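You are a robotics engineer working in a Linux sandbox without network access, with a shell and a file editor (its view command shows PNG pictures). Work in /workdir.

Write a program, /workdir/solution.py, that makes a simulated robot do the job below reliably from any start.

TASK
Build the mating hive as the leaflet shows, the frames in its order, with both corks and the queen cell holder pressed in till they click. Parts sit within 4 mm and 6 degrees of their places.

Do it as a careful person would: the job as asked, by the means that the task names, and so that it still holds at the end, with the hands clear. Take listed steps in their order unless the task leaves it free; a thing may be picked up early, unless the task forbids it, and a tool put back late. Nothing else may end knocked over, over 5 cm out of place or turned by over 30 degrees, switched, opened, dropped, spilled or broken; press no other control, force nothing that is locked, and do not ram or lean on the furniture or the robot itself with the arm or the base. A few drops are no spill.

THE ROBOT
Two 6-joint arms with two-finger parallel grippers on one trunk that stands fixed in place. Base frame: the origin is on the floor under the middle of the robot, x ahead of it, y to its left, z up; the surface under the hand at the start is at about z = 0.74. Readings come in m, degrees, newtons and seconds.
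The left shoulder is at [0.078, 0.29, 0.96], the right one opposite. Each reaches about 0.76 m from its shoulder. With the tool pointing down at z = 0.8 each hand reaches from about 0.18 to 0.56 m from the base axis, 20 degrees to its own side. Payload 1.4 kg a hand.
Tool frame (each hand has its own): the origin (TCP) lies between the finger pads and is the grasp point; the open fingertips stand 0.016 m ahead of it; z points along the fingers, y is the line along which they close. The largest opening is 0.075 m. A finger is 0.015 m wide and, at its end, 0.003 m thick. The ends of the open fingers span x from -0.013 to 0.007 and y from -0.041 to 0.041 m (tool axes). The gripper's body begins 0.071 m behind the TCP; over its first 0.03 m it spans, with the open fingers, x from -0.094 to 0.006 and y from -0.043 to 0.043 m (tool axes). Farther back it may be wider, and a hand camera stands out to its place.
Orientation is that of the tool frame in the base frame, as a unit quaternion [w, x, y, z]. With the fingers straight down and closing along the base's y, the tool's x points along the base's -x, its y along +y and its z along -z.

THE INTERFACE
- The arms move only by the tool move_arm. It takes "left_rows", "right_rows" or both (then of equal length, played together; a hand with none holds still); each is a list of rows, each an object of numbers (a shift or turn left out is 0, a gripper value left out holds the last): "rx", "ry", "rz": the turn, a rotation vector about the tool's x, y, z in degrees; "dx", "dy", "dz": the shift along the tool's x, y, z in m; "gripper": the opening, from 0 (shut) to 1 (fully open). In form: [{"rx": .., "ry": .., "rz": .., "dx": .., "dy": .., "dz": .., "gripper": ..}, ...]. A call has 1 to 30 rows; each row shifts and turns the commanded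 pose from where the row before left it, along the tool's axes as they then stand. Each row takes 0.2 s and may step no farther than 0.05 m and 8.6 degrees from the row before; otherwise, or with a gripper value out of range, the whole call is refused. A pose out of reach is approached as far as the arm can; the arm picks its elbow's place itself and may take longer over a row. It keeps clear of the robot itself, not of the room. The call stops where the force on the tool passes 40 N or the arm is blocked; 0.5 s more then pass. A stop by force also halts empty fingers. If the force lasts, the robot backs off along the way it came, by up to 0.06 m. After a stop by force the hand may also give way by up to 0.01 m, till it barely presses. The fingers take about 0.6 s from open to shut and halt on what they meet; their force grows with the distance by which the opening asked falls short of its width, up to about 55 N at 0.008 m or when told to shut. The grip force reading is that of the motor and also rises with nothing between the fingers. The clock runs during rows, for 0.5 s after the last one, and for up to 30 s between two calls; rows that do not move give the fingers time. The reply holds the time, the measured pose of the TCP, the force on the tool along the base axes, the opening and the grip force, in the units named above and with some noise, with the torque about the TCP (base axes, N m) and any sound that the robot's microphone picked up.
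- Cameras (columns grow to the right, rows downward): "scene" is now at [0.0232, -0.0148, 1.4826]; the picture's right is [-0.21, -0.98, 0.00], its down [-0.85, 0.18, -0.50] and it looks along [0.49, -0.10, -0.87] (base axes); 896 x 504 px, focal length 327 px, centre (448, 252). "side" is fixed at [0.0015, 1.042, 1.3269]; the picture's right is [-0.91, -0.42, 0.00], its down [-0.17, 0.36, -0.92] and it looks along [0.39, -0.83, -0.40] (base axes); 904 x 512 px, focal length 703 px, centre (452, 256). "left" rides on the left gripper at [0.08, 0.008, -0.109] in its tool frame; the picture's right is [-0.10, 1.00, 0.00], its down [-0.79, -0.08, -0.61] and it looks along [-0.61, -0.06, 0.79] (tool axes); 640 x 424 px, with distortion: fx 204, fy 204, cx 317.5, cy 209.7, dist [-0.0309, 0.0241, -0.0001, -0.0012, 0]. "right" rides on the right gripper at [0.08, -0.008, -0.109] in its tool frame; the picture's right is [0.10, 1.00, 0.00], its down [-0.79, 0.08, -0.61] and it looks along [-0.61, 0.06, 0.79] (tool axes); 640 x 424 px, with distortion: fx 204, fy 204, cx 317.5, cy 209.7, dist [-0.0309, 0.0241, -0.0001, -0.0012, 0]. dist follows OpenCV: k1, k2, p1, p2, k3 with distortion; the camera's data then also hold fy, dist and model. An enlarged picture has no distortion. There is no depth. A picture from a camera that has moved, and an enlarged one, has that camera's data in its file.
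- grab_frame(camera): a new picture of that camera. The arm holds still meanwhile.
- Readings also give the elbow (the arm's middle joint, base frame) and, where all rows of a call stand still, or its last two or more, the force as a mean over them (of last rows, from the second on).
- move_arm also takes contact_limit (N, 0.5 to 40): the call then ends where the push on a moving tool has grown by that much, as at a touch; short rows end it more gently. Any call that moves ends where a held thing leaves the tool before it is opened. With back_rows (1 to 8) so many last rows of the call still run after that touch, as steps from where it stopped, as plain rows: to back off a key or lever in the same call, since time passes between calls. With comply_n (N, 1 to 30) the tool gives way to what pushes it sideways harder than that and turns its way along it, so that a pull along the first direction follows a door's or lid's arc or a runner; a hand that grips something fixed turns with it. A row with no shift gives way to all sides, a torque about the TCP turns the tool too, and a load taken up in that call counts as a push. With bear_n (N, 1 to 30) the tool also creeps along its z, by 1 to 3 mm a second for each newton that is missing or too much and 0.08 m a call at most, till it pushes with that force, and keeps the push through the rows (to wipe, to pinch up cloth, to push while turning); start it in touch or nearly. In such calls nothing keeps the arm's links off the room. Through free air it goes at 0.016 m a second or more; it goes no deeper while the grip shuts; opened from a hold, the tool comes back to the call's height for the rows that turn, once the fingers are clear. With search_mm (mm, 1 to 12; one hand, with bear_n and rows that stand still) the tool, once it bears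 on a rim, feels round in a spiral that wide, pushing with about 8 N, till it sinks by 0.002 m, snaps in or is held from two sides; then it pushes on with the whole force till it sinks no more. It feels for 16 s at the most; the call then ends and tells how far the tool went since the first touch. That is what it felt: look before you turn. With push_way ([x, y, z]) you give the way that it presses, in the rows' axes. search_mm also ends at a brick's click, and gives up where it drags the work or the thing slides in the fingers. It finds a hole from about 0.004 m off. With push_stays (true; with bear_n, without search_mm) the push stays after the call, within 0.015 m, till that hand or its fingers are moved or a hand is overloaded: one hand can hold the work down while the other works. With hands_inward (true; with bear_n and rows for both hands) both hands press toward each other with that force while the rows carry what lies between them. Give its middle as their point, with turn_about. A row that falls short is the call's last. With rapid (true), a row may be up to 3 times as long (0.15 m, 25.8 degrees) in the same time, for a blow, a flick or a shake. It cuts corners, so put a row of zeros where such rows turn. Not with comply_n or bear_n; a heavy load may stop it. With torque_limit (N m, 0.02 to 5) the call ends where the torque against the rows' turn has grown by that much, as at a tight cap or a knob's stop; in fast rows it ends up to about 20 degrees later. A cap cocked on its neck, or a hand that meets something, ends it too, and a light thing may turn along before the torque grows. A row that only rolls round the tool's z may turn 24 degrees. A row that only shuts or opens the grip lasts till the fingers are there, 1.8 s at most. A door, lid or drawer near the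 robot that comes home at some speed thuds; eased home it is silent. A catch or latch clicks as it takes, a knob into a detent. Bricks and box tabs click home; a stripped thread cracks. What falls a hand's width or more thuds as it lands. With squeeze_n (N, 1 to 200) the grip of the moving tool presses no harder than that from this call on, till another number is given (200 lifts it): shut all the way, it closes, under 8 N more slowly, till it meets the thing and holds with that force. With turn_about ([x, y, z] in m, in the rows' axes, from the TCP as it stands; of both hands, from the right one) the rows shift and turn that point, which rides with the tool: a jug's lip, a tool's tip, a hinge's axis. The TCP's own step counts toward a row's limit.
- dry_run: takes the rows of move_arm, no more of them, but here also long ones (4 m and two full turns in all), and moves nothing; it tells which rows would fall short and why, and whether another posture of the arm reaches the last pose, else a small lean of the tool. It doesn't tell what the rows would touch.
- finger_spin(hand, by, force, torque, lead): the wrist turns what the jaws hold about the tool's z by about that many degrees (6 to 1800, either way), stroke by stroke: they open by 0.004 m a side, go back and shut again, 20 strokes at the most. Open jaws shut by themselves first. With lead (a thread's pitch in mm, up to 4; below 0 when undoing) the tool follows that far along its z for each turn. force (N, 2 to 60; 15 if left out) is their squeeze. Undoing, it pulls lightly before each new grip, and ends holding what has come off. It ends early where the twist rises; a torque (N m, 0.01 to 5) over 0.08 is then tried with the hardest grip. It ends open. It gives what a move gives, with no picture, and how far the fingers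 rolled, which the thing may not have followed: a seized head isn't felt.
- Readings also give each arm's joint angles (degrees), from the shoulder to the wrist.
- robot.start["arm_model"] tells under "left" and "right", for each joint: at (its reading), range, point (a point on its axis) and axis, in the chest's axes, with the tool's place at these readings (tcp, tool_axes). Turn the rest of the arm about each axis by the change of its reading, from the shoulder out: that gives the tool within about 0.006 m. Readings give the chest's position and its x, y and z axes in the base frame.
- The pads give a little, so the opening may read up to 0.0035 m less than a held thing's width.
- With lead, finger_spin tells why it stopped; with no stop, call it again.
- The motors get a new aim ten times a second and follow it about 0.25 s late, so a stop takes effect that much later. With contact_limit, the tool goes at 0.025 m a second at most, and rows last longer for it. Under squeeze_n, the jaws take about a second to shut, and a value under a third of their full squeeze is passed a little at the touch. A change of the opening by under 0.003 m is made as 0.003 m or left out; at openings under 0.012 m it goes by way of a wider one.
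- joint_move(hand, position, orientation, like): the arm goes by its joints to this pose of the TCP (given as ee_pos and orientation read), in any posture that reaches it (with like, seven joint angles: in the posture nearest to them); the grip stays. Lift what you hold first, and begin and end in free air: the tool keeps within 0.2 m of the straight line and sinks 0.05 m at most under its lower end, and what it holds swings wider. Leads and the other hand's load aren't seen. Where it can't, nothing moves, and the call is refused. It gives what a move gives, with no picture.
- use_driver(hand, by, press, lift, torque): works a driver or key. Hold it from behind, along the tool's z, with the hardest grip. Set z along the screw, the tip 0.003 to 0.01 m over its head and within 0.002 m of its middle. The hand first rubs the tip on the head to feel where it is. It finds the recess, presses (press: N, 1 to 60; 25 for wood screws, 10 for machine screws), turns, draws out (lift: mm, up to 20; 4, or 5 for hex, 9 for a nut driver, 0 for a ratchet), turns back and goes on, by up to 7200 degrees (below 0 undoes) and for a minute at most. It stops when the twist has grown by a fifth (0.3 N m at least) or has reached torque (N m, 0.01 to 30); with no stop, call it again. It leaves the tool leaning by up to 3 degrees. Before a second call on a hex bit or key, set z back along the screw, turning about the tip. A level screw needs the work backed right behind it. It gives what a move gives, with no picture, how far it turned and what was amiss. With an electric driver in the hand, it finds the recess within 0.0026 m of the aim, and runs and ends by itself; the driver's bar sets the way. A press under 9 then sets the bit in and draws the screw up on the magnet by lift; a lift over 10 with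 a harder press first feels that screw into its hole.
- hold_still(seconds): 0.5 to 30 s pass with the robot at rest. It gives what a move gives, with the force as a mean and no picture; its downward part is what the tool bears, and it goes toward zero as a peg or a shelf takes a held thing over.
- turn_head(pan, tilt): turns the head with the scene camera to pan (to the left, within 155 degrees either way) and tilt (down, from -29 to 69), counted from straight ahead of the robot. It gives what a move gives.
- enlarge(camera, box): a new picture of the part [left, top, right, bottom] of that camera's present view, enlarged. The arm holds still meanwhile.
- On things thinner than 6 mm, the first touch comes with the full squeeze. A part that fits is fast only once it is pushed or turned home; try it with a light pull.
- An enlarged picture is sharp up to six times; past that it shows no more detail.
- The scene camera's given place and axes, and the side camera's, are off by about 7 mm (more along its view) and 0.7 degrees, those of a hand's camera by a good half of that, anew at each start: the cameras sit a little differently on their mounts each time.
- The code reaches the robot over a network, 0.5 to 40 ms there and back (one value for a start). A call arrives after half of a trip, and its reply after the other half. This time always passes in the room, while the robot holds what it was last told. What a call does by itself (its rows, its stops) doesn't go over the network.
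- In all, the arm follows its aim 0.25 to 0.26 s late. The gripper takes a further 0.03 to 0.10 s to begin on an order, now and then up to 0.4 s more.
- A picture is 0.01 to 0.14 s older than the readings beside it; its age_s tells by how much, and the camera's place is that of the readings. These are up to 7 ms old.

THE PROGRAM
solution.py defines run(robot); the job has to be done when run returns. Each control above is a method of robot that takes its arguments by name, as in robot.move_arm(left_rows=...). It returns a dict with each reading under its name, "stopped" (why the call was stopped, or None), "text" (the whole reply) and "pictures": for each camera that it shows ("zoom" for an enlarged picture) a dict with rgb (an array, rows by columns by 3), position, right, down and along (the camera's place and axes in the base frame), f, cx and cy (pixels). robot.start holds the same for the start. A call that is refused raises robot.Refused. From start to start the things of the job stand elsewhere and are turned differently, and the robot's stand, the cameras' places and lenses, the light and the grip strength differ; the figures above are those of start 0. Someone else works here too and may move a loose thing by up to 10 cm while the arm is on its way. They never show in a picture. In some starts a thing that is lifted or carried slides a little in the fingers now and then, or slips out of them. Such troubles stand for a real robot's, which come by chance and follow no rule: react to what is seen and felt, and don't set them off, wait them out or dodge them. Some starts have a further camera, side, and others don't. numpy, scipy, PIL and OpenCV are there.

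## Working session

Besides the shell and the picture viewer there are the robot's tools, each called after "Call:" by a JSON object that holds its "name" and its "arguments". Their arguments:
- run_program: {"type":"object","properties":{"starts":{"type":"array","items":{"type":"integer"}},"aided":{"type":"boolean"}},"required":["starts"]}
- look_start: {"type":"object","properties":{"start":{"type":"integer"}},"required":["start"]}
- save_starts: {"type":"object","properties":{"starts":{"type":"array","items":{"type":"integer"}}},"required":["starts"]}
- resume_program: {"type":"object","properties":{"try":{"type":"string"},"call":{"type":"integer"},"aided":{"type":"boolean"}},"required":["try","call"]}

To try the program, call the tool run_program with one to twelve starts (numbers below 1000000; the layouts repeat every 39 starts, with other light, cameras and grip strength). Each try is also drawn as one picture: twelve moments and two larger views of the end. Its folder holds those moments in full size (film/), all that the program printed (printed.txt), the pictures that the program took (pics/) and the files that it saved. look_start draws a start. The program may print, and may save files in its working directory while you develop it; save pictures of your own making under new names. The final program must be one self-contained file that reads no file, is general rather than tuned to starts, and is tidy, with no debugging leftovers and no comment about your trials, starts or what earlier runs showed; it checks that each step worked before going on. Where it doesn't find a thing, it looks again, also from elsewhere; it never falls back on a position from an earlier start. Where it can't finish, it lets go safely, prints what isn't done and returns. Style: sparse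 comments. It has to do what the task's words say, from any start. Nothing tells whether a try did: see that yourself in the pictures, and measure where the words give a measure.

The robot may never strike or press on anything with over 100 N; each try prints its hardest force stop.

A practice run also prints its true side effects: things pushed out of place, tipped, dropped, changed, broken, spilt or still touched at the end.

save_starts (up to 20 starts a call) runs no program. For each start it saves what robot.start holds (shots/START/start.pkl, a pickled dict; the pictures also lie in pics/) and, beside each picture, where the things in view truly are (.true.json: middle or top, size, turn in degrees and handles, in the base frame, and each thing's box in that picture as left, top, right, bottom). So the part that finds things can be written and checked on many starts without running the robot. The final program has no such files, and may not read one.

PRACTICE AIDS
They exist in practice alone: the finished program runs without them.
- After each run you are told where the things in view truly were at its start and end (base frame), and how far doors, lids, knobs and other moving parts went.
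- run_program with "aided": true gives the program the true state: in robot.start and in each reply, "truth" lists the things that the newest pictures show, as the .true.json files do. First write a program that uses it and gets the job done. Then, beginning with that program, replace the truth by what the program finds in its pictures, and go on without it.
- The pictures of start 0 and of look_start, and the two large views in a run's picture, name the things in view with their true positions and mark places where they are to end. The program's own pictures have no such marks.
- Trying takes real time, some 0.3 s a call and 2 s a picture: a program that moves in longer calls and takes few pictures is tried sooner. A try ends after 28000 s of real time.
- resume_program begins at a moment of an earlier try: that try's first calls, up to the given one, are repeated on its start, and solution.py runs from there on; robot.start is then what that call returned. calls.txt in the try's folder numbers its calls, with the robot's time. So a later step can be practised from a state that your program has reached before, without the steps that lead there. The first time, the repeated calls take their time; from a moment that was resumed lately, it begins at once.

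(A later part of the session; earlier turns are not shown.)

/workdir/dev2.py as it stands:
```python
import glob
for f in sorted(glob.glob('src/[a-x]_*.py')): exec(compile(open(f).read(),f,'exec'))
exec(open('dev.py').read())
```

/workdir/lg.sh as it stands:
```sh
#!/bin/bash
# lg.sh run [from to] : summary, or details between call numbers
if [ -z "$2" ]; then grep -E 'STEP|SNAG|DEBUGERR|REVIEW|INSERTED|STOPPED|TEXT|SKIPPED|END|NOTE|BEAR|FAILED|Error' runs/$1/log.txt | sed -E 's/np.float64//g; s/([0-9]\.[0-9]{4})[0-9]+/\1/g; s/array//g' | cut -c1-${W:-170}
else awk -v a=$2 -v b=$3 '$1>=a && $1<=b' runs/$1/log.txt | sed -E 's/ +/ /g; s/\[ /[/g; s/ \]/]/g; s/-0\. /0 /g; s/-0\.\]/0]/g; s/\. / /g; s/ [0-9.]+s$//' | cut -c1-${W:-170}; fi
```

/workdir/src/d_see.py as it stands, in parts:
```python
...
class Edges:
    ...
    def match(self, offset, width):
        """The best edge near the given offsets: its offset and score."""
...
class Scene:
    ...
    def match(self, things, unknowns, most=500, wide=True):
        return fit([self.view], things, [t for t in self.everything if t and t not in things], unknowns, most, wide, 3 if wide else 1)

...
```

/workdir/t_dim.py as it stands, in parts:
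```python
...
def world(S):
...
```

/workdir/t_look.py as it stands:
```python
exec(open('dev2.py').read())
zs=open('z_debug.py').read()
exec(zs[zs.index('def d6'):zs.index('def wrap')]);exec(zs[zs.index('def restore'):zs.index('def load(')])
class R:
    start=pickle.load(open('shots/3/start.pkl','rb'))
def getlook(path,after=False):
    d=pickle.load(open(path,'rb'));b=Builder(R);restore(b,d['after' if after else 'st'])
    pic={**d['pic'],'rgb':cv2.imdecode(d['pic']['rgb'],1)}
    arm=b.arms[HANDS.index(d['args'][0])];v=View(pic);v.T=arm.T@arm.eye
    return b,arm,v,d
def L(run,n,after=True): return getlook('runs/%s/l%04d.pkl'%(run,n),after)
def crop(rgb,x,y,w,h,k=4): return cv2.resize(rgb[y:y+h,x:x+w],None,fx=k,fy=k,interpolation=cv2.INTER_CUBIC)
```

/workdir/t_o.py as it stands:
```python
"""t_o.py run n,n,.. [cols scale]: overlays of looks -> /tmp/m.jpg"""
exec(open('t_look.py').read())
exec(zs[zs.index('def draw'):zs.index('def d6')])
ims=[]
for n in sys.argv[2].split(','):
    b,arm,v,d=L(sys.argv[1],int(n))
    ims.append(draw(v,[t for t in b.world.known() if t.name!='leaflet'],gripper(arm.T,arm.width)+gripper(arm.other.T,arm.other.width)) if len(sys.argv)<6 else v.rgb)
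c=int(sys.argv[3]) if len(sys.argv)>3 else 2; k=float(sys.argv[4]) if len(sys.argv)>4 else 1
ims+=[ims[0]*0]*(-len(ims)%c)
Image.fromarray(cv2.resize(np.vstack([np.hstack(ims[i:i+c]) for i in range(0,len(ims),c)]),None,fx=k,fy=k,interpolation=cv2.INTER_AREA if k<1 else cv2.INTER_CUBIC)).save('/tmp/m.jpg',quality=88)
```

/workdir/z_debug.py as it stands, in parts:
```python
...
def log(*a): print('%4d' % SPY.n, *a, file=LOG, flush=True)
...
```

View /tmp/m.jpg

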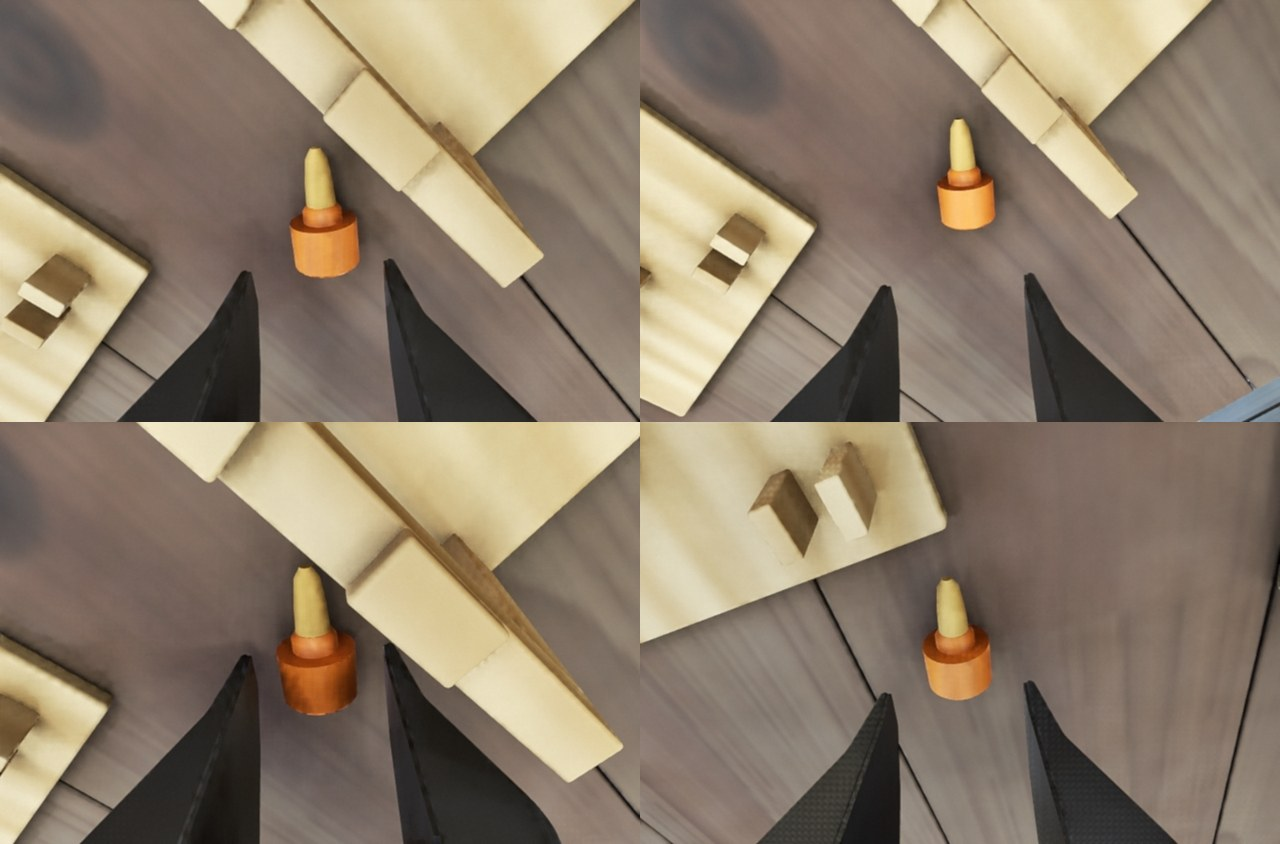

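```bash
cd /workdir; sed -n 95,112p src/c_shapes.py; grep -n "def lying" -A12 src/*.py; cat > t_h2.py <<'E'
exec(open('t_look.py').read())
import re
for s in range(20,32):
    run='019_start%d'%s;out=[];prev=None
    for ln in open('runs/%s/log.txt'%run):
        m=re.match(r'\s*(\d+) look .*\| holder (\S+)/(\d+)',ln)
        if m and int(m[3])>100 and float(m[2])>0.6: prev=int(m[1])
        if ' grip ' in ln and prev and '0.]' in ln:
            b,arm,v,d=L(run,prev);t=b.world['holder']
            if t.base is None: out.append('%d:%.0f/%.1f'%(prev,np.degrees(np.arcsin(t.T[2,2])),t.T[2,3]*1e3-740))
            prev=None
    print(s,*out[:12])
E
python3 t_h2.py
```

```text
                 + [block(297, 20, (48, 72), 'ridge'),
                    beam([(-78, 0), (78, 0), (78, 19), (0, 48), (-78, 19)], (-144, 144), 'ridge')])


def cork_shape():
    return Shape([peg(0, 0, ((14, 0), (14, 5.8)), 'cork'), peg(0, 0, ((24, 5.8), (24, 20.8)), 'cork')])


def holder_shape():
    return Shape([peg(0, 0, ((21.6, 0), (21.6, 15.4)), 'orange'), peg(0, 0, ((12, -5.6), (12, 0)), 'orange'),
                  peg(0, 0, ((9.7, -5.6), (8, -18.6), (3, -23)), 'cell')])


def leaflet_shape():
    return Shape([beam([(0, 4), (1, 3), (146, 267), (145, 268)], (-210, 210), 'paper')])


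SHAPES = {
src/e_find.py:148:def lying(shape, up):
src/e_find.py-149-    """A shape's pose on the ground at the origin with one of its own directions upward."""
src/e_find.py-150-    up = unit(up)
src/e_find.py-151-    R = tool_pose((0, 0, 0), up, Y if abs(up[1]) < 0.9 else Z).T
src/e_find.py-152-    middle = carry(R, shape.centre)
src/e_find.py-153-    return pose((-middle[0], -middle[1], -carry(R, shape.corners)[:, 2].min()), R)
src/e_find.py-154-
src/e_find.py-155-
src/e_find.py-156-def sight_axes(view, p):
src/e_find.py-157-    return tool_pose(p, p - view.T[:3, 3], view.T[:3, 1])
src/e_find.py-158-
src/e_find.py-159-
src/e_find.py-160-def anywhere(x):
20 87:-0/12.2 1517:-0/11.1
21 692:2/10.6
22 36:1/11.9 738:-0/10.3
23 717:-1/11.2
24 75:1/12.0 1514:1/12.9
25 707:2/10.2
26 105:-0/12.9 786:0/11.1
27 809:-0/10.9
28 129:-0/12.9 810:1/11.4
29 844:1/12.0
30 1173:2/10.9
31 44:-0/12.4
```

```bash
cd /workdir; grep -h "PLAN holder.*place\|PLAN roof" runs/019_start*/log.txt | sed -E 's/ +/ /g; s/\[ /[/g; s/-0\. /0 /g; s/\. / /g' | cut -c1-110 | grep -v "NONE" | tail -42; n=$(grep "STEP 18" runs/019_start25/log.txt | awk '{print $1}'); W=150 ./lg.sh 019_start25 $n 830
```

```text
 99 PLAN holder right place 2.9 [2.8 0 11.3] y z [-0.7 0 -0.7] S [490.2 -191.2 862 ] 0.0s
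1507 PLAN holder left place 15.8 [4.6 2.7 9.9] y z [-0.8 -0.5 -0.3] S [489.9 -192.1 861.9] 0.8s
1559 PLAN roof right place 2.0 [-0.4 0 62.4] y z [0.7 0 -0.7] S [487.9 -189.2 858 ] 0.0s
 683 PLAN holder right place 11.6 [3.5 0 10.5] y z [-0.9 0 -0.5] S [437.9 -293.1 861.4] 0.9s
 716 PLAN roof right place 9.6 [0.4 0 62.4] y z [-0.7 0 -0.7] S [440.1 -292.2 865.1] 0.6s
 761 PLAN roof right place 1.9 [0 0 58.] y z [0 0 -1.] S [438.7 -296.6 858 ] 0.3s
 727 PLAN holder right place 10.7 [3.5 0 10.5] y z [-0.9 0 -0.5] S [450 -248.8 861.4] 0.7s
 762 PLAN roof right place 1.4 [0.3 0 62.4] y z [-0.5 0 -0.9] S [455.4 -249.4 858.2] 0.1s
 707 PLAN holder right place 10.7 [3.9 0 9.5] y z [-1 0 -0.3] S [490.1 -78.6 862 ] 1.4s
 758 PLAN roof right place 25.1 [-16.5 0 60 ] y z [0.9 0 -0.5] S [491.1 -81.3 858 ] 1.3s
 778 PLAN roof right place 1.2 [0.1 0 62.5] y z [-0.3 0 -1 ] S [491.1 -81.3 858 ] 0.1s
1504 PLAN holder left place 14.3 [3.5 0 10.5] y z [-0.9 0 -0.5] S [441.8 -195.7 862.4] 0.8s
1543 PLAN roof right place 1.4 [-0.3 0 62.4] y z [0.5 0 -0.9] S [440.6 -196.4 858.4] 0.1s
 694 PLAN holder left place 11.8 [4.8 0 11.3] y z [-0.9 0 -0.5] S [487 -232.7 861.5] 0.9s
 736 PLAN roof right place 6.2 [0.4 0 62.4] y z [-0.7 0 -0.7] S [490.1 -233.5 868.4] 0.7s
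 776 PLAN roof right place 7.5 [0.1 0 62.5] y z [-0.3 0 -1 ] S [489.8 -233.5 861.2] 0.0s
 807 PLAN roof right place 5.0 [-0.1 0 63.2] y z [-0.4 0 -0.9] S [490.8 -233.6 864.8] 0.4s
 841 PLAN roof right place 11.4 [-19.8 0 62.4] y z [-0.5 0 -0.9] S [490 -231.6 861.6] 0.0s
 877 PLAN roof right place 13.4 [-19.8 0 62.4] y z [-0.5 0 -0.9] S [492.3 -233.6 861.6] 0.4s
 910 PLAN roof right place 13.4 [-19.8 0 62.4] y z [-0.5 0 -0.9] S [492.4 -233.4 861.6] 0.4s
 943 PLAN roof right place 13.3 [-19.8 0 62.4] y z [-0.5 0 -0.9] S [492.3 -233.3 861.6] 0.4s
 972 PLAN roof right place 13.3 [-19.8 0 62.4] y z [-0.5 0 -0.9] S [491.9 -233.2 861.6] 0.4s
 777 PLAN holder right place 10.5 [3.5 0 10.5] y z [-0.9 0 -0.5] S [437.6 -191.9 861.8] 0.7s
 811 PLAN roof right place 1.3 [-0.3 0 62.4] y z [0.5 0 -0.9] S [437.8 -192 858.1] 0.0s
 95 PLAN holder right place 10.4 [3.5 0 10.5] y z [-0.9 0 -0.5] S [483 -151.3 861.9] 0.8s
 801 PLAN holder left place 12.1 [3.9 0 9.5] y z [-1 0 -0.3] S [483.1 -151.6 861.6] 1.0s
 837 PLAN roof right place 1.1 [0.1 0 62.5] y z [-0.3 0 -1 ] S [481.8 -151.7 857.9] 0.1s
 870 PLAN roof right place 1.9 [-0.4 0 62 ] y z [-0.4 0 -0.9] S [482.4 -151.2 857.9] 0.0s
 801 PLAN holder right place 10.6 [3.5 0 10.5] y z [-0.9 0 -0.5] S [434.5 -230.9 862.1] 0.7s
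 835 PLAN roof right place 1.3 [0.3 0 62.4] y z [-0.5 0 -0.9] S [434.8 -230.2 858.2] 0.0s
 33 PLAN holder right place 2.3 [2 0 12.] y z [-0.5 0 -0.9] S [549.3 -83.2 862 ] 0.0s
 832 PLAN holder right place 10.6 [3.5 0 10.5] y z [-0.9 0 -0.5] S [550.2 -82.4 861.6] 1.2s
 868 PLAN roof right place 3.2 [-0.4 0 62.4] y z [0.7 0 -0.7] S [551.1 -81.8 861.1] 0.0s
 910 PLAN roof right place 5.0 [-0.4 0 62.4] y z [0.7 0 -0.7] S [550.8 -81.7 861.1] 0.0s
1160 PLAN holder right place 11.1 [3.5 0 10.5] y z [-0.9 0 -0.5] S [543.8 -192.1 860.7] 1.2s
1197 PLAN roof right place 7.9 [0.3 0 62.4] y z [-0.5 0 -0.9] S [545.7 -192.2 860.7] 0.0s
 55 PLAN holder right place 6.4 [2.8 0 11.3] y z [-0.7 0 -0.7] S [552.7 -91.6 862 ] 0.9s
 115 PLAN holder right place 6.4 [2.8 0 11.3] y z [-0.7 0 -0.7] S [556.4 -89.7 862 ] 0.9s
1757 PLAN holder right place 7.2 [2.8 0 13.3] y z [-0.5 0 -0.9] S [556.6 -89.3 861.3] 1.7s
1816 PLAN roof right place 4.1 [0.3 0 62.4] y z [-0.5 0 -0.9] S [559.4 -90.6 864.7] 0.0s
1839 PLAN roof right place 6.1 [3.5 0 69.1] y z [-0.5 0 -0.9] S [559.5 -91.1 868.3] 0.6s
1863 PLAN roof right place 5.2 [4.6 0 69.6] y z [-0.6 0 -0.8] S [559.3 -91 864.7] 0.5s
 736 look r f513 arm[-0.5 1 -0.4 0 0 0] m0.75 | holder 0.87/108 [0.6 -0.2 0.5 0.1 0.1 0.] BAD hive 0.02/52
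 736 STEP 18 roof real 2517s clock 1654
 736 PLAN roof right place 6.2 [0.4 0 62.4] y z [-0.7 0 -0.7] S [490.1 -233.5 868.4]
 737 grip r [38.] ->38.0
 739 go r [-28 53 62 43 128 54.] qerr [0.4 1.4 -1 1 0 0.5] sag [0 -2.6 -0.6 1.6 1.1 -0.1]
 740 look r f210 arm[1.7 4.6 -1.4 0.8 -0.3 0.4] m0.96 | roof 0.98/319 [0.2 -0.6 0 -0.1 0.1 -0.5] T:roof[1 8 0]
 741 go r [-29 55 63 39 129 54.] qerr [0.1 0.5 -0.5 0.4 0.5 0.4] sag [0 -3 -0.1 1.2 0.7 -0.5]
 742 look r f210 arm[-0.4 -0.2 -0.6 0.1 -0.1 -0.1] m0.86 | roof 0.88/306 [0.5 -0.4 0 0 0.1 0.1] T:roof[1 8 0]
 743 glide r err [-0.2 0.3 1.3 -0.2 0.2 -0.6] F [-4.7 2.8 0.8]
 744 look r f210 arm[0.7 0.6 0 0.1 -0.1 0.1] m0.84 | roof 0.86/287 [-0.2 -0.5 0 -0.1 0 0] T:roof[1 7 0.]
 745 grip r [30 22 17 0 0.] ->19.7
 746 glide r err [-1.9 2.6 -6.4 0.8 0.7 0.2] F [0.8 0.9 -3.8]
 747 look r f210 arm[0 0 0 0 0 0.] m0.92 | held 0.94/340 [0.4 -0.2 2.3 0.4 0.1 -0.3] T:roof[1 8 2.]
 750 go r [-7 -1 107 74 44 -100.] qerr [-0.7 -0.8 1.9 -0.7 0.5 -1.4] sag [0.7 -2.2 -2 1.9 0.2 0.8]
 751 look r f210 arm[0 0 0 0 0 0.] m0.93 | hive 0.00/0 [0 0 0 0 0 0.] | held 0.95/342 [-0.3 0.1 0.7 -0.1 0.1 -0.1] T:roof[-2 5 -2.]
 752 go r [-5 28 73 76 44 -97.] qerr [0.1 -0.6 0.5 -0.3 -0.2 0.2] sag [0.6 -1.6 -2.6 2.2 0.4 0.6]
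 753 look r f210 arm[-0.9 0.9 -0.1 0 0.2 0.1] m0.88 | hive 0.00/0 [0 0 0 0 0 0.] | held 0.93/339 [-0.7 -0.2 0.2 0 -0.2 0.2] T:roof[-3 5 -2.]
 754 glide r err [1.1 0.7 3.7 0 -0.2 0.] F [0.4 -0.3 -0.2]
 755 glide r err [1.6 0.9 1.2 0 -0.1 -0.2] F [1.6 -1.3 -1.7]
 756 look r f210 arm[0 0 0 0 0 0.] m0.94 | hive 0.00/0 [0 0 0 0 0 0.] | held 0.96/342 [-0.1 0.1 0.2 0 0.1 -0.1] T:roof[-3 5 -2.]
 757 glide r err [0.6 -0.4 0.1 0 -0.1 0.] F [-2.3 1.2 -3.4]
 758 look r f210 arm[0 0 0 0 0 0.] m0.95 | hive 0.00/0 [0 0 0 0 0 0.] | held 0.97/343 [-0.1 0 0.1 0 0 0.] T:roof[-3 5 -2.]
 760 look r f210 arm[0 0 0 0 0 0.] m0.91 | hive 0.00/0 [0 0 0 0 0 0.] | held 0.93/342 [0.1 0.1 -0.1 0 0 0] T:roof[-3 5 -2.]
 761 glide r err [-1.2 0.8 1.3 0.4 0.8 -0.2] F [3.9 -2.2 3.5]
 762 glide r err [0 0.2 0.1 0 0 0] F [1.9 -0.4 1.6]
 763 grip r [22 38.] ->38.0
 764 glide r err [2 1.6 1.6 0.5 -0.7 0.3] F [-3.9 1.4 -1.3]
 764 before confirm [-1.9 1.4 -2.4 0.4 0.8 -0.3]
 765 look r f210 arm[0.5 0.3 2.7 0 -0.2 0.1] m0.86 | roof 0.89/314 [-2.4 0.3 1.3 -0.1 -0.2 -0.5] T:roof[-2 6 0]
 765 SNAG the roof does not sit at its place ['run', 'step', 'advance', 'insert', 'confirm']
 765 RECOVER
 766 grip r [38.] ->38.0
 767 glide r err [0.7 3.3 0.5 1.3 -0.4 0] F [-1.5 0.4 -0.8]
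 769 go r [-110 0 65 85 90 0.] qerr [3.1 -3.5 4.9 -1.6 2.7 1.6] sag [-2.5 1.6 -6.8 3.8 -2.3 -1.3]
 776 NOTE search [] missing []
 776 REVIEW missing [] [('leaflet', array([764.9, -271.7, 875.5]))]
 776 PLAN roof right place 7.5 [0.1 0 62.5] y z [-0.3 0 -1.] S [489.8 -233.5 861.2]
 777 grip r [38.] ->38.0
 779 go r [-5 40 59 85 74 85.] qerr [-3 2.8 -4.2 0 -3.4 -2.] sag [0.5 -1.2 -2.6 2.9 1.1 0.6]
 780 look r f364 arm[0.5 -1.3 1.2 0.1 -0.2 -0.3] m0.94 | roof 0.97/311 [-0.1 0 -0.4 0 0.2 0.] T:roof[-2 6 0]
 781 go r [-5 40 58 85 74 85.] qerr [-0.1 0.3 -0.4 0 -0.3 0.] sag [0.6 -1.5 -2.3 2.6 1.4 0.6]
 782 look r f364 arm[0 0.4 -0.1 0 0 0.] m0.93 | roof 0.95/332 [0 0.1 -0.1 0.1 -0.2 0.] T:roof[-2 6 -1.]
 783 glide r err [1.4 0.1 -0.2 0.2 0.1 0.1] F [4.4 -0.1 0.6]
 784 look r f364 arm[0.3 -1 0.3 0 0 -0.1] m0.92 | roof 0.94/332 [0 0 0.1 0 -0.1 0.] T:roof[-2 6 0]
 785 grip r [30 22 17 0 0.] ->19.7
 786 glide r err [1 -0.7 -1 -0.4 -0.2 0.1] F [-4.9 0.4 -4.2]
 787 look r f364 arm[0.3 -0.1 0.2 0 -0.1 -0.1] m0.91 | held 0.93/446 [0 0 -0.2 0.3 -0.3 0.1] T:roof[-2 7 0]
 788 go r [-5 6 103 72 74 84.] qerr [-0.2 0.5 -0.2 -0.3 1 -0.2] sag [0.8 -2 -2.1 2.9 0.3 0.8]
 789 look r f304 arm[0.3 0.2 0.6 0 -0.1 0] m0.75 | hive 0.76/30 [0.7 -0.1 0 0 0 0.2] | held 0.84/415 [0 0.2 -0.1 0 -0.1 -0.1] T:roof[-2 7 0]
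 790 go r [-4 36 64 81 74 86.] qerr [0.1 -0.3 0.1 0.4 0 0.1] sag [0.7 -1.7 -2.2 2.5 0.3 0.7]
 791 look r f364 arm[0.2 -0.2 0.4 0.1 0 -0.1] m0.89 | hive 0.00/0 [0 0 0 0 0 0.] | held 0.89/446 [0 -0.2 0 -0.1 0 0] T:roof[-2 7 -1.]
 792 glide r err [-0.5 0.9 2.3 0 -0.1 -0.3] F [0 -0.2 -0.8]
 793 glide r err [1.4 1.2 0 0 0 0.] F [2.7 -0.7 -1.1]
 794 look r f364 arm[-0.1 -0.2 0.1 0.1 0 -0.1] m0.91 | hive 0.00/0 [0 0 0 0 0 0.] | held 0.90/446 [0 0 0.1 0 0 0] T:roof[-2 8 -1.]
 796 look r f364 arm[0.1 0 0.9 0.1 -0.1 0] m0.91 | hive 0.00/0 [0 0 0 0 0 0.] | held 0.90/447 [0 -0.1 0 -0.9 2.9 -0.1] T:roof[-2 7 0]
 797 glide r err [1.4 0.5 0.8 0.1 0 0.1] F [-2.8 0.4 -2.8]
 798 look r f364 arm[0 -0.5 -0.3 0 0 0] m0.90 | hive 0.00/0 [0 0 0 0 0 0.] | held 0.91/447 [0 0 0 0 0 0.] T:roof[-2 7 0]
 800 look r f364 arm[-0.1 -0.1 0.8 0 0 0] m0.90 | hive 0.00/0 [0 0 0 0 0 0.] | held 0.89/457 [0 0 0 -0.1 2.9 0.2] T:roof[-3 7 1.]
 801 glide r err [-2.7 2.4 5.8 0.7 0.3 -0.2] F [0 0.1 6.]
 802 look r f364 arm[0 0.7 0.6 0.1 -0.1 0.1] m0.89 | hive 0.00/0 [0 0 0 0 0 0.] | held 0.87/448 [0 0.1 -0.1 0.5 1.4 -0.1] T:roof[-2 6 -1.]
 804 glide r err [-1.9 3.7 6.3 1.4 0.5 -0.2] F [-2.1 -0.1 5.8]
 805 look r f364 arm[0 -0.5 0.1 0 0 0] m0.89 | hive 0.00/0 [0 0 0 0 0 0.] | held 0.91/445 [0 -0.1 0 0.3 2.2 0.] T:roof[-2 6 0]
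 805 SNAG the roof has slid in the fingers ['step', 'advance', 'insert', 'see', 'see_load']
 805 RECOVER
 806 glide r err [-0.5 -1.1 -3.2 -0.4 0.3 -0.2] F [0.5 -0.7 -4.5]
 807 look r f364 arm[0.4 0.3 -1.2 0 0 0.1] m0.85 | hive 0.00/0 [0 0 0 0 0 0.] | held 0.87/445 [0 0.1 -0.1 0 -0.2 0] T:roof[-2 7 0.]
 807 PLAN roof right place 5.0 [-0.1 0 63.2] y z [-0.4 0 -0.9] S [490.8 -233.6 864.8]
 808 go r [-10 4 105 72 65 78.] qerr [-0.1 -0.1 0.9 -0.9 0.5 0] sag [0.6 -2.4 -1.7 2.8 -0.1 0.6]
 809 look r f364 arm[0.1 -0.1 0.6 -0.1 -0.2 0.] m0.75 | hive 0.75/34 [0.3 -0.2 0 0 0 0.3] | held 0.81/439 [0 0 0 0 0 0.] T:roof[-2 6 0]
 810 go r [-7 34 68 79 64 81.] qerr [0 -0.3 -0.1 0.6 -0.1 0.] sag [0.5 -2.1 -1.5 2.2 0 0.6]
 811 look r f364 arm[0.3 -0.4 0.1 0 0 -0.2] m0.85 | hive 0.00/0 [0 0 0 0 0 0.] | held 0.86/439 [-0.1 0 0 0 0.1 0] T:roof[-2 7 -1.]
 812 glide r err [0.4 0.1 2.3 0.1 0 -0.1] F [-0.9 0 -0.7]
 813 glide r err [1.9 1 -0.3 0.3 0 0.1] F [4.3 -0.5 -1.6]
 814 look r f364 arm[-0.2 -0.5 0.7 0 0 0.] m0.88 | hive 0.00/0 [0 0 0 0 0 0.] | held 0.86/445 [0 0 -0.1 0 -0.1 0.] T:roof[-2 6 0]
 815 glide r err [-0.9 0.1 -0.4 -0.1 0 -0.1] F [-1.6 -0.8 -3.5]
 816 look r f364 arm[0.1 0.3 -0.2 0 0.1 0] m0.88 | hive 0.00/0 [0 0 0 0 0 0.] | held 0.87/445 [0 0 -0.1 0 0 0] T:roof[-2 6 0]
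 818 look r f364 arm[-0.3 -0.3 0.1 0.1 0.1 0] m0.89 | hive 0.00/0 [0 0 0 0 0 0.] | held 0.88/447 [-0.7 -0.1 -0.2 -0.8 2.9 -0.1] T:roof[-2 6 0]
 819 glide r err [1.5 0.2 1.2 -0.1 -0.2 0] F [-0.2 -0.1 -1.3]
 820 look r f364 arm[0.4 -0.6 -0.3 0 -0.1 0] m0.89 | hive 0.00/0 [0 0 0 0 0 0.] | held 0.89/447 [0.1 0 -0.2 0 0 0.] T:roof[-2 7 -1.]
 821 glide r err [-0.3 0.3 -0.7 0.1 0.3 0.1] F [3.3 -0.1 -2.3]
 822 look r f364 arm[-0.1 -0.2 -0.1 0.1 0 0] m0.89 | hive 0.00/0 [0 0 0 0 0 0.] | held 0.89/447 [-0.1 0.1 0 0 0 -0.1] T:roof[-2 6 -1.]
 824 look r f364 arm[-0.5 0.5 0.4 0.1 0.1 0.] m0.89 | hive 0.00/0 [0 0 0 0 0 0.] | held 0.89/444 [-0.4 0 0 -0.1 2.9 0.1] T:roof[-2 6 -1.]
 825 glide r err [-2 1.6 2.6 0.4 1.1 -0.4] F [3.6 -0.9 3.2]
 826 glide r err [-0.2 1.2 0.2 0.1 -0.1 0] F [-2.2 -0.4 -1.9]
 827 grip r [22 38.] ->37.7
 828 glide r err [0.7 1.8 0.6 0.5 0.1 -0.3] F [-1.1 0.8 -1.4]
 828 before confirm [-3.1 3.4 -0.9 0.4 1 -0.5]
 829 look r f364 arm[0.4 0.2 -0.8 0.1 -0.1 0.1] m0.82 | roof 0.99/316 [-0.6 1 4.2 -2 -0.3 -0.2] T:roof[-2 7 -2.]
 829 SNAG the roof does not sit at its place ['run', 'step', 'advance', 'insert', 'confirm']
 829 RECOVER
 830 grip r [38.] ->37.7
```

```bash
cd /workdir; sed -n 1,97p src/c_shapes.py; python3 t_o.py 019_start25 751,753,760,765,789,796 3 0.8
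```

```text
BOTH = (1, -1)


def span(s, a, b):
    return s * a, s * b


def hive_shape():
    solids = [block(280, 144, (0, 24), 'oak'), block((140, 168), 100, (8, 24), 'yellow')]
    for sx, sy in itertools.product(BOTH, BOTH):
        for xs, ys in (((115, 136), (48, 68)), ((110, 115), (62.6, 68)), ((110, 115), (42, 51.4)),
                       ((115, 119.4), (42, 48)), ((130.6, 136), (42, 48))):
            solids.append(block(span(sx, *xs), span(sy, *ys), (24, 128), 'oak'))
    return Shape(solids)


def board(xs, high, paint):
    """An upright board with a tapered foot."""
    (a, b), rings = xs, ((1.6, 0), (0, 3), (0, high))
    return Solid([(x, y, z) for d, z in rings for x in (a + d, b - d) for y in (d - 5, 5 - d)], paint)


def side_shape():
    solids = [board((-114, 114), 80, 'white')]
    for k in range(-4, 5):
        a, b = max(28 * k - 8.2, -114), min(28 * k + 8.2, 114)
        solids.append(slab([(a, 80), (b, 80), (b, 89.6), (b - 1.7, 92), (a + 1.7, 92), (a, 89.6)], 10, 'white'))
    return Shape(solids)


def end_shape(paint, half, low, high):
    solids = [block(95, 10, (high, 92), paint)] + ([board((-47.5, 47.5), low, paint)] if low else [])
    for s in BOTH:
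        xs = sorted(span(s, half, 47.5))
        solids += [block(xs, 10, (low, high), paint) if low else board(xs, high, paint),
                   block(span(s, 18.8, 24), (-9.6, -5), (0, 36), 'steel'), block(span(s, 14, 24), (-12.4, -9.6), (0, 36), 'steel')]
    return Shape(solids)


def slide_shape(paint, holes):
    plate = slab([(s * x, z) for x, z in ((16, 0), (18, 2), (18, 62)) for s in BOTH], 3, paint)
    return Shape([plate, block(13.8, (-18.5, -1.5), (46, 62), paint)], [bore(*hole, 3) for hole in holes])


def frame_shape(paint, body, holes=()):
    return Shape([block(span(s, 51, 62), 10, (68, 80), paint) for s in BOTH] + body, holes)


def comb_frame(paint, comb, thick):
    return frame_shape(paint, [block(102, 15, (68, 80), paint), block(88, 14.8, (0, 6), 'pine'), block(76, thick, (6, 68), comb)]
                       + [block(span(s, 38, 44), 14.8, (6, 68), 'pine') for s in BOTH])


def feeder_shape():
    return frame_shape('green', [block(78, 14, (0, 3), 'green')] + [
        b for s in BOTH for b in (block(span(s, 42, 51), 15, (68, 80), 'green'), block(84, span(s, 7, 10), (0, 80), 'green'),
                                  block(span(s, 39, 42), 14, (0, 80), 'green'))], [block(78, 14, (3, 80.05), 'moss')])


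def rack_shape():
    solids = [block(128, 296, (0, 6.5), 'pine')]
    for s in BOTH:
        solids += [block(span(s, 52, 62), 296, (67, 80), 'pine')]
        solids += [block(span(s, 52, 62), span(t, 133, 148), (6.5, 67), 'pine') for t in BOTH]
        solids += [block(span(s, 52, 62), (36 * k - 9, 36 * k + 9), (80, 84), 'pine') for k in range(-3, 4)]
    return Shape(solids)


def stand_shape():
    solids = [block(243, (-26.5, 118), (0, 8), 'pine')]
    for s, t in itertools.product(BOTH, BOTH):
        solids += [block((62 * s + 31 * u, 62 * s + 45 * u), span(t, 5.8, 11.8), (8, 30), 'oak') for u in BOTH]
        solids += [block(span(s, 63, 77), (y + 5.8 * t, y + 11.8 * t), (8, 30), 'oak') for y in (50, 98)]
    return Shape(solids)


def tray_shape():
    solids = [block(235, 44, (0, 8), 'pine'), block((-117.5, -67.5), 44, (8, 28), 'pine')]
    solids += [block((x - 16, x + 16), span(s, 1.8, 9), (8, 32), 'pine') for x in (40.5, 94.5) for s in BOTH]
    return Shape(solids, [peg(-92.5, 0, ((14.2, 27), (14.2, 28.05)), 'hole')])


def crown_shape():
    solids = [block(218, 124, (0, 6), 'pine')]
    for s in BOTH:
        solids += [block(span(s, 109, 130), 82, (0, 6), 'pine'), peg(42 * s, 0, ((13.6, 6), (13.6, 22)), 'knob'),
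                   peg(42 * s, 0, ((18, 22), (18, 27)), 'knob')]
    return Shape(solids, [peg(x, 0, ((d, 1), (d, 6.05)), 'hole') for x, d in ((-84, 16), (0, 13.7), (84, 16))])


def roof_shape():
    return Shape([beam([(0, 53), (0, 48), (83 * s, 23), (83 * s, 18)], (-149, 149), 'slate') for s in BOTH]
                 + [block(297, 20, (48, 72), 'ridge'),
                    beam([(-78, 0), (78, 0), (78, 19), (0, 48), (-78, 19)], (-144, 144), 'ridge')])
```

View /tmp/m.jpg

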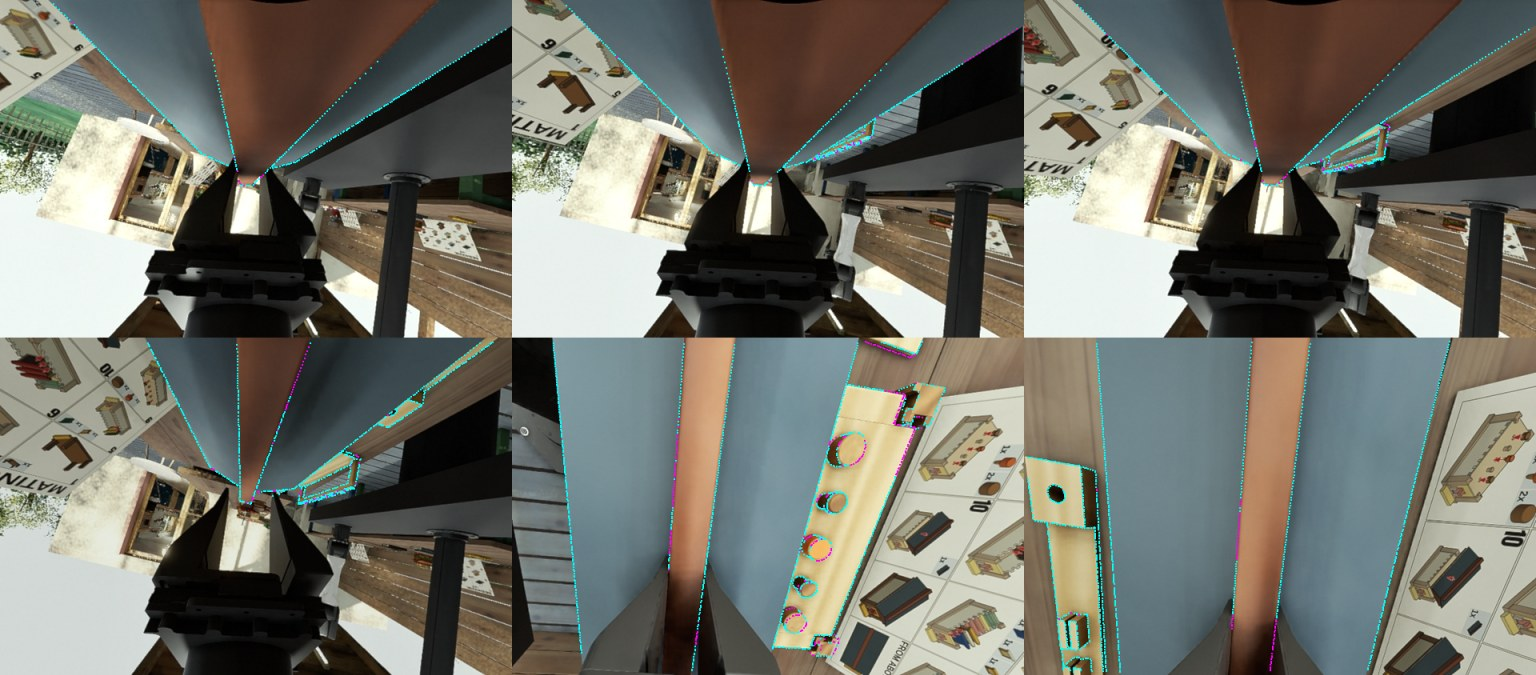

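```bash
cd /workdir; cat > t_h3.py <<'E'
exec(open('t_look.py').read())
import re
np.set_printoptions(precision=1,suppress=True,linewidth=200)
run=sys.argv[1];a,z=int(sys.argv[2]),int(sys.argv[3]);st=int(sys.argv[4])
k=0
for ln in open('runs/%s/log.txt'%run):
    m=re.match(r'\s*(\d+) (look|STEP)',ln)
    if m and a<=int(m[1])<=z:
        if m[2]=='STEP': print(ln.strip()[:30]);continue
        k+=1
        if k%st: continue
        b,arm,v,d=L(run,int(m[1]));w=b.world
        print(m[1],arm.hand[0],*['%s%s'%(n[:2],(w[n].T[:2,3]*1e3)) for n in ('hive','tray','rack','stand')],'yaw %.1f'%np.degrees(np.arctan2(w['hive'].T[1,0],w['hive'].T[0,0])),*re.findall(r'T:\S+\[[^\]]*\]',ln))
E
python3 t_h3.py 019_start25 540 800 4 | sed -E 's/ +/ /g; s/\[ /[/g'
```

```text
547 r hi[488.3 -232.2] tr[313.8 -279.6] ra[318.5 118.2] st[505.7 107.8] yaw -89.7
554 STEP 13 dummy real 1904s c
559 r hi[488.9 -233.5] tr[313.8 -279.6] ra[318.2 118.2] st[506. 107.9] yaw -89.7 T:dumm[-4. 6. 0.]
568 r hi[488.6 -233. ] tr[313.8 -279.6] ra[318.9 118.3] st[505.6 108.1] yaw -89.7 T:dumm[-4. 6. 1.]
578 r hi[488.6 -232.4] tr[313.8 -279.6] ra[318.9 118.3] st[505.6 108.1] yaw -89.8 T:dumm[-1. 7. -0.]
583 STEP 14 crown board real 2
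590 r hi[488.1 -233.9] tr[313.2 -278.3] ra[318.9 118.3] st[505.6 108.1] yaw -90.0 T:crow[1. 7. 1.]
601 r hi[488.4 -233.1] tr[313.3 -277.9] ra[318.9 118.3] st[505.5 108.1] yaw -89.6 T:crow[-1. 6. -1.]
606 STEP 15 cork real 2098s cl
613 r hi[488.3 -233. ] tr[313.8 -278.4] ra[318.9 118.3] st[505.5 107.4] yaw -89.6
623 r hi[488.5 -232.7] tr[313.6 -279.3] ra[318.9 118.3] st[505.5 107.4] yaw -89.7 T:crow[-1. 7. 0.]
636 r hi[488.4 -233. ] tr[313.5 -279.9] ra[318.9 118.3] st[505.5 107.4] yaw -89.6
636 STEP 16 cork real 2194s cl
647 r hi[488.4 -233. ] tr[313.6 -279.9] ra[318.9 118.3] st[505.5 107.4] yaw -89.6
656 r hi[488.5 -233.2] tr[313. -279.3] ra[318.9 118.3] st[505.5 107.4] yaw -89.6 T:crow[-2. 7. 0.]
669 r hi[488.3 -233. ] tr[312.8 -280. ] ra[318.9 118.3] st[505.5 107.4] yaw -89.6
669 STEP 17 holder real 2296s 
682 l hi[488.1 -233. ] tr[313.4 -278.8] ra[319. 117.3] st[505.5 107.4] yaw -89.6
699 l hi[488.2 -232.9] tr[313.6 -279.1] ra[318.7 116.7] st[505.7 108.2] yaw -89.7
707 l hi[488.2 -232.9] tr[313.6 -279.1] ra[318.7 116.7] st[505.7 108.2] yaw -89.7
719 l hi[488.8 -233.4] tr[313.6 -279.1] ra[318.7 116.7] st[505.7 108.2] yaw -89.4 T:crow[-4. 8. 0.]
736 r hi[489.5 -233.8] tr[312.1 -279.1] ra[318.7 116.7] st[505. 106.8] yaw -89.2
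736 STEP 18 roof real 2517s cl
747 r hi[489.5 -233.8] tr[312.1 -279.1] ra[318.7 116.7] st[505. 106.8] yaw -89.2 T:roof[1. 8. 2.]
758 r hi[489.5 -233.8] tr[312.1 -279.1] ra[318.8 116.6] st[505. 106.8] yaw -89.2 T:roof[-3. 5. -2.]
782 r hi[489.5 -233.8] tr[312.9 -279.2] ra[319.1 116.7] st[505. 106.8] yaw -89.2 T:roof[-2. 6. -1.]
791 r hi[490.2 -233.9] tr[313.1 -278.9] ra[319.1 116.7] st[504.8 106.5] yaw -89.0 T:roof[-2. 7. -1.]
800 r hi[490.2 -233.9] tr[313.2 -278.7] ra[319.1 116.7] st[504.8 106.5] yaw -89.0 T:roof[-3. 7. 1.]
```

```bash
cd /workdir; sed -n 88,272p src/f_world.py
```

```text
def upright(T, z=None):
    return pose((T[0, 3], T[1, 3], T[2, 3] if z is None else z), turn(Z, yaw_of(T)))


def grounded(view, T):
    """The pose moved along the line of sight till it stands on the table."""
    eye = view.T[:3, 3]
    return pose(eye + (T[:3, 3] - eye) * (TABLE_Z - eye[2]) / (T[2, 3] - eye[2]), upright(T))


class World:
    """What is known of the things on the table."""

    def __init__(self):
        self.things, self.site, self.due, self.platform = [], None, STEPS[0], Thing('platform', PLATFORM, np.eye(4))
        self.level, self.table = np.eye(4), np.zeros((0, 2))

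    def __getitem__(self, name):
        return next((t for t in self.things if t.name == name), None)

    def known(self, but=()):
        return [t for t in self.things if t.T is not None and t not in but]

    def place(self, local):
        """Where a place in the hive will be once the hive stands at its site."""
        return (self['hive'].T if self.site is None else self.site) @ local

    def room(self, but=(), step=None):
        """The room as it is, or as it will be when the step with that part's name begins."""
        things = self.known(but)
        if step is not None:
            done = list(itertools.takewhile(lambda s: s[0] != step, STEPS))
            done.append(('hive', np.eye(4)))
            things = [t for t in things if t.name not in dict(done)] + [Thing(n, SHAPES[n], self.place(T)) for n, T in done]
        edge = min([-0.7] + [t.corners[:, 1].min() for t in self.known()]) - 0.02
        return Room(things + [Thing('wall', WALL, pose(Y * edge))], self.platform.T)

    def top(self):
        """The sides of the part of the table that has been seen, bare or with things on it."""
        self.table = np.vstack([self.table] + [t.corners[:, :2] for t in self.known() if t.centre[2] < 0.82 and t.sure])
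        hull = ConvexHull(self.table)
        self.table = self.table[hull.vertices]
        return hull.equations

    def on_top(self):
        """A test of whether places are on the table, or as good as."""
        top = self.top()
        return lambda x: anywhere(x) & np.all(x[:, :2] @ top[:, :2].T + top[:, 2] < 0.06, 1)

    def family(self, thing):
        base = thing.base or thing
        return [base] + [t for t in self.known() if t.base is base]

    def add(self, things):
        for t in things[1:]:
            t.base = things[0]
        things[0].stood = things[0].T
        self.things += things

    def survey(self, view):
        """Finds the big things in a picture of the whole table and levels the camera by them."""
        colours, self.things = Colours(view, [self.platform]), self.known([self['leaflet']])
        for groups, least in ((rests('roof'), 0.6), (rests('crown board'), 0.6), (rests('hive'), 0.6), (filled('stand', STAND_SLOTS), 0.65),
                              (filled('rack', [('', T) for T in RACK_SLOTS]), 0.5)):
            if self[groups[0][0].name] is None:
                merit, things = find(colours, groups, self.known() + [self.platform], good=least + 0.4)
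                if merit > least:
                    self.add(self.read_rack(colours, things[0]) if things[0].name == 'rack' else things)
            colours.cover(self.known())
        bases = [t for t in self.known() if t.base is None]
        for base in bases:
            self.move(base, grounded(view, base.T))
        for wide, slack in ((True, 3), (False, 3), (False, 2)):
            unknowns = [Unknown([view], view.T[:3, 3], leeway((0, 0, 7), (0.5, 0.5, 0)))]
            unknowns += [Unknown(self.family(b), b.centre, leeway((slack, slack, 0), (0, 0, 0.5))) for b in bases]
            fit([view], self.known(), [self.platform], unknowns, 120, wide)
        for base in bases:
            base.stood = base.T
        self.level = inv(view.told) @ view.T
        self.add([Thing('leaflet', SHAPES['leaflet'], find_leaflet(colours))])
        colours.cover([self['leaflet']])
        fit([view], [self.platform], self.known(), [Unknown([self.platform], PLATFORM.high * (1, 0, 1), leeway((6.5, 0, 0), (0, 0, 0.7)))])
        if abs(self.platform.T[0, 3]) > 0.014:
            self.platform.T = np.eye(4)
        grid = np.stack(np.meshgrid(np.arange(0.16, 0.8, 0.005), np.arange(-0.76, 0.5, 0.005), [TABLE_Z]), -1)[:, :, 0]
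        wood = ndimage.median_filter((colours.like(0) * colours.open).ravel()[colours.index(grid)], 5) > 0.25
        ours = np.all(grid[..., :2] @ self.top()[:, :2].T + self.top()[:, 2] < 0, -1)
        table = ndimage.binary_propagation(ours, mask=ours | ndimage.binary_opening(wood | ours, np.ones((7, 7))))
        self.table = np.vstack([self.table, grid[ndimage.binary_erosion(table, np.ones((3, 3)), 4), :2]])

    def review(self, view):
        """Checks the known things against a new picture of the whole table, and finds again what has moved."""
        def fits(kin, ways):
            before = [t.T for t in kin]
            shares = fit([view], kin, self.known(kin) + [self.platform], [Unknown(kin, kin[0].centre, ways)], 200, tries=2)
            good = merit_of(shares) > 0.55 or sum(n for _, n in shares.values()) < 20 and kin[0].sure
            if not good or gap(before[0], kin[0].T)[0] < 3 * MM:
                for t, T in zip(kin, before):
                    t.T = T
            return good

        things = self.known([self['leaflet']])
        fit([view], things, [self.platform], [Unknown([view], view.T[:3, 3], leeway(2, 0.15))], 120)
        self['leaflet'].T = find_leaflet(Colours(view, things + [self.platform]))
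        for base in [t for t in things if t.base is None]:
            kin = self.family(base)
            if not fits(kin, leeway((4, 4, 0), (0, 0, 2))):
                if base.name in DEPTH:
                    self.things.remove(base)
                else:
                    self.trace(view, base, [self.platform])
        for part in [t for t in self.known() if t.base is not None and not t.sure]:
            part.sure = fits([part], leeway((2, 1, 1), (1, 1, 1), part.T))
            if not part.sure:
                self.things.remove(part)
        part = Thing(self.due[0], SHAPES[self.due[0]], self['hive'].T @ self.due[1])
        part.sure = False
        if part.name in self.missing() and fits([part], leeway((1, 1, 2), 1, part.T)):
            part.base, part.sure = self['hive'], True
            self.things.append(part)
        self.search(view, fallen=True)

    def trace(self, view, base, hiders):
        """Looks for a thing, with all that it holds, near where it was."""
        kin = self.family(base)
        origin, hiders = inv(upright(base.T, TABLE_Z)), self.known(kin) + hiders
        merit, found = find(Colours(view, hiders), [[Thing(t.name, t.shape, origin @ t.T) for t in kin]], hiders, around(base.centre, 0.15))
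        if merit > 0.6:
            self.move(base, grounded(view, found[0].T))
            base.stood = base.T if gap(base.T, base.stood)[0] > 0.052 else base.stood
        return merit > 0.6

    def move(self, base, T):
        M = T @ np.linalg.inv(base.T)
        for t in self.family(base):
            t.T = M @ t.T

    @staticmethod
    def read_rack(colours, rack):
        """Tells the frames in the rack by the paint of their top bars, and which slots are empty."""
        like = np.zeros((len(RACK_SLOTS), len(FRAME_ORDER)))
        for k, slot in enumerate(RACK_SLOTS):
            bar = colours.index(carry(rack.T @ slot, [(x * MM, 0, 0.08) for x in range(-48, 49, 2)]))
            like[k] = [np.percentile(colours.like(PAINTS.index(BAR_PAINT[name])).ravel()[bar], 70) for name in FRAME_ORDER]
        things = [rack]
        for k, n in zip(*linear_sum_assignment(-np.log(like + 0.003))):
            frame = Thing(FRAME_ORDER[n], SHAPES[FRAME_ORDER[n]], rack.T @ RACK_SLOTS[k])
            bar = Thing('bar', TOP_BAR[frame.name], frame.T)
            if merit_of(fit([colours.view], [bar], [rack], [Unknown([bar], bar.centre, leeway((1.5, 1.5, 0), (0, 0, 1)))], 200)) > 0.25:
                things.append(frame)
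        return things

    def missing(self):
        names = [name for name, _ in STEPS] + ['tray']
        for t in self.known():
            if t.name in names:
                names.remove(t.name)
        return names

    def search(self, view, hiders=(), fallen=False, least=0.5):
        """Looks in a picture for the loose parts that aren't known yet, and takes the plainest first."""
        hiders = [self.platform] + list(hiders)
        colours = Colours(view, self.known() + hiders)
        found = {}
        while self.missing():
            for name in self.missing():
                if name not in found:
                    lean = 10 if 'slide' in name else 0.5 if name == 'tray' else 4 if name in PRESSED or fallen else 0.5
                    found[name] = find(colours, rests(name, fallen), self.known() + hiders, self.on_top() if name in PRESSED else anywhere, lean)
            merit, things = found.pop(max(self.missing(), key=lambda n: found[n][0]))
            if merit < least:
                break
            thing = things[0]
            thing.sure, thing.T = merit > 0.72, Room(self.known()).settled(thing, view.T[:3, 3])
            self.add(things)
            colours.cover(things)
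            found = {n: f for n, f in found.items() if f[1] is None
                     or np.linalg.norm(f[1][0].centre - thing.centre) > thing.shape.radius + f[1][0].shape.radius}

    def nooks(self, eye):
        """Spots on the table where a part may lie, those that can't be seen from eye first."""
        spots = np.array(list(itertools.product(np.arange(0.15, 0.76, 0.016), np.arange(-0.8, 0.5, 0.016), [TABLE_Z + 0.008])))
        room = self.room([t for t in self.known() if not t.sure])
        spots = spots[self.on_top()(spots) & room.over(spots[:, None], 1)]
        return spots, np.where(room.shows(eye, spots + 0.006 * unit(eye - spots.mean(0)) * (-1, -1, 0)), 0.02, 1)
```

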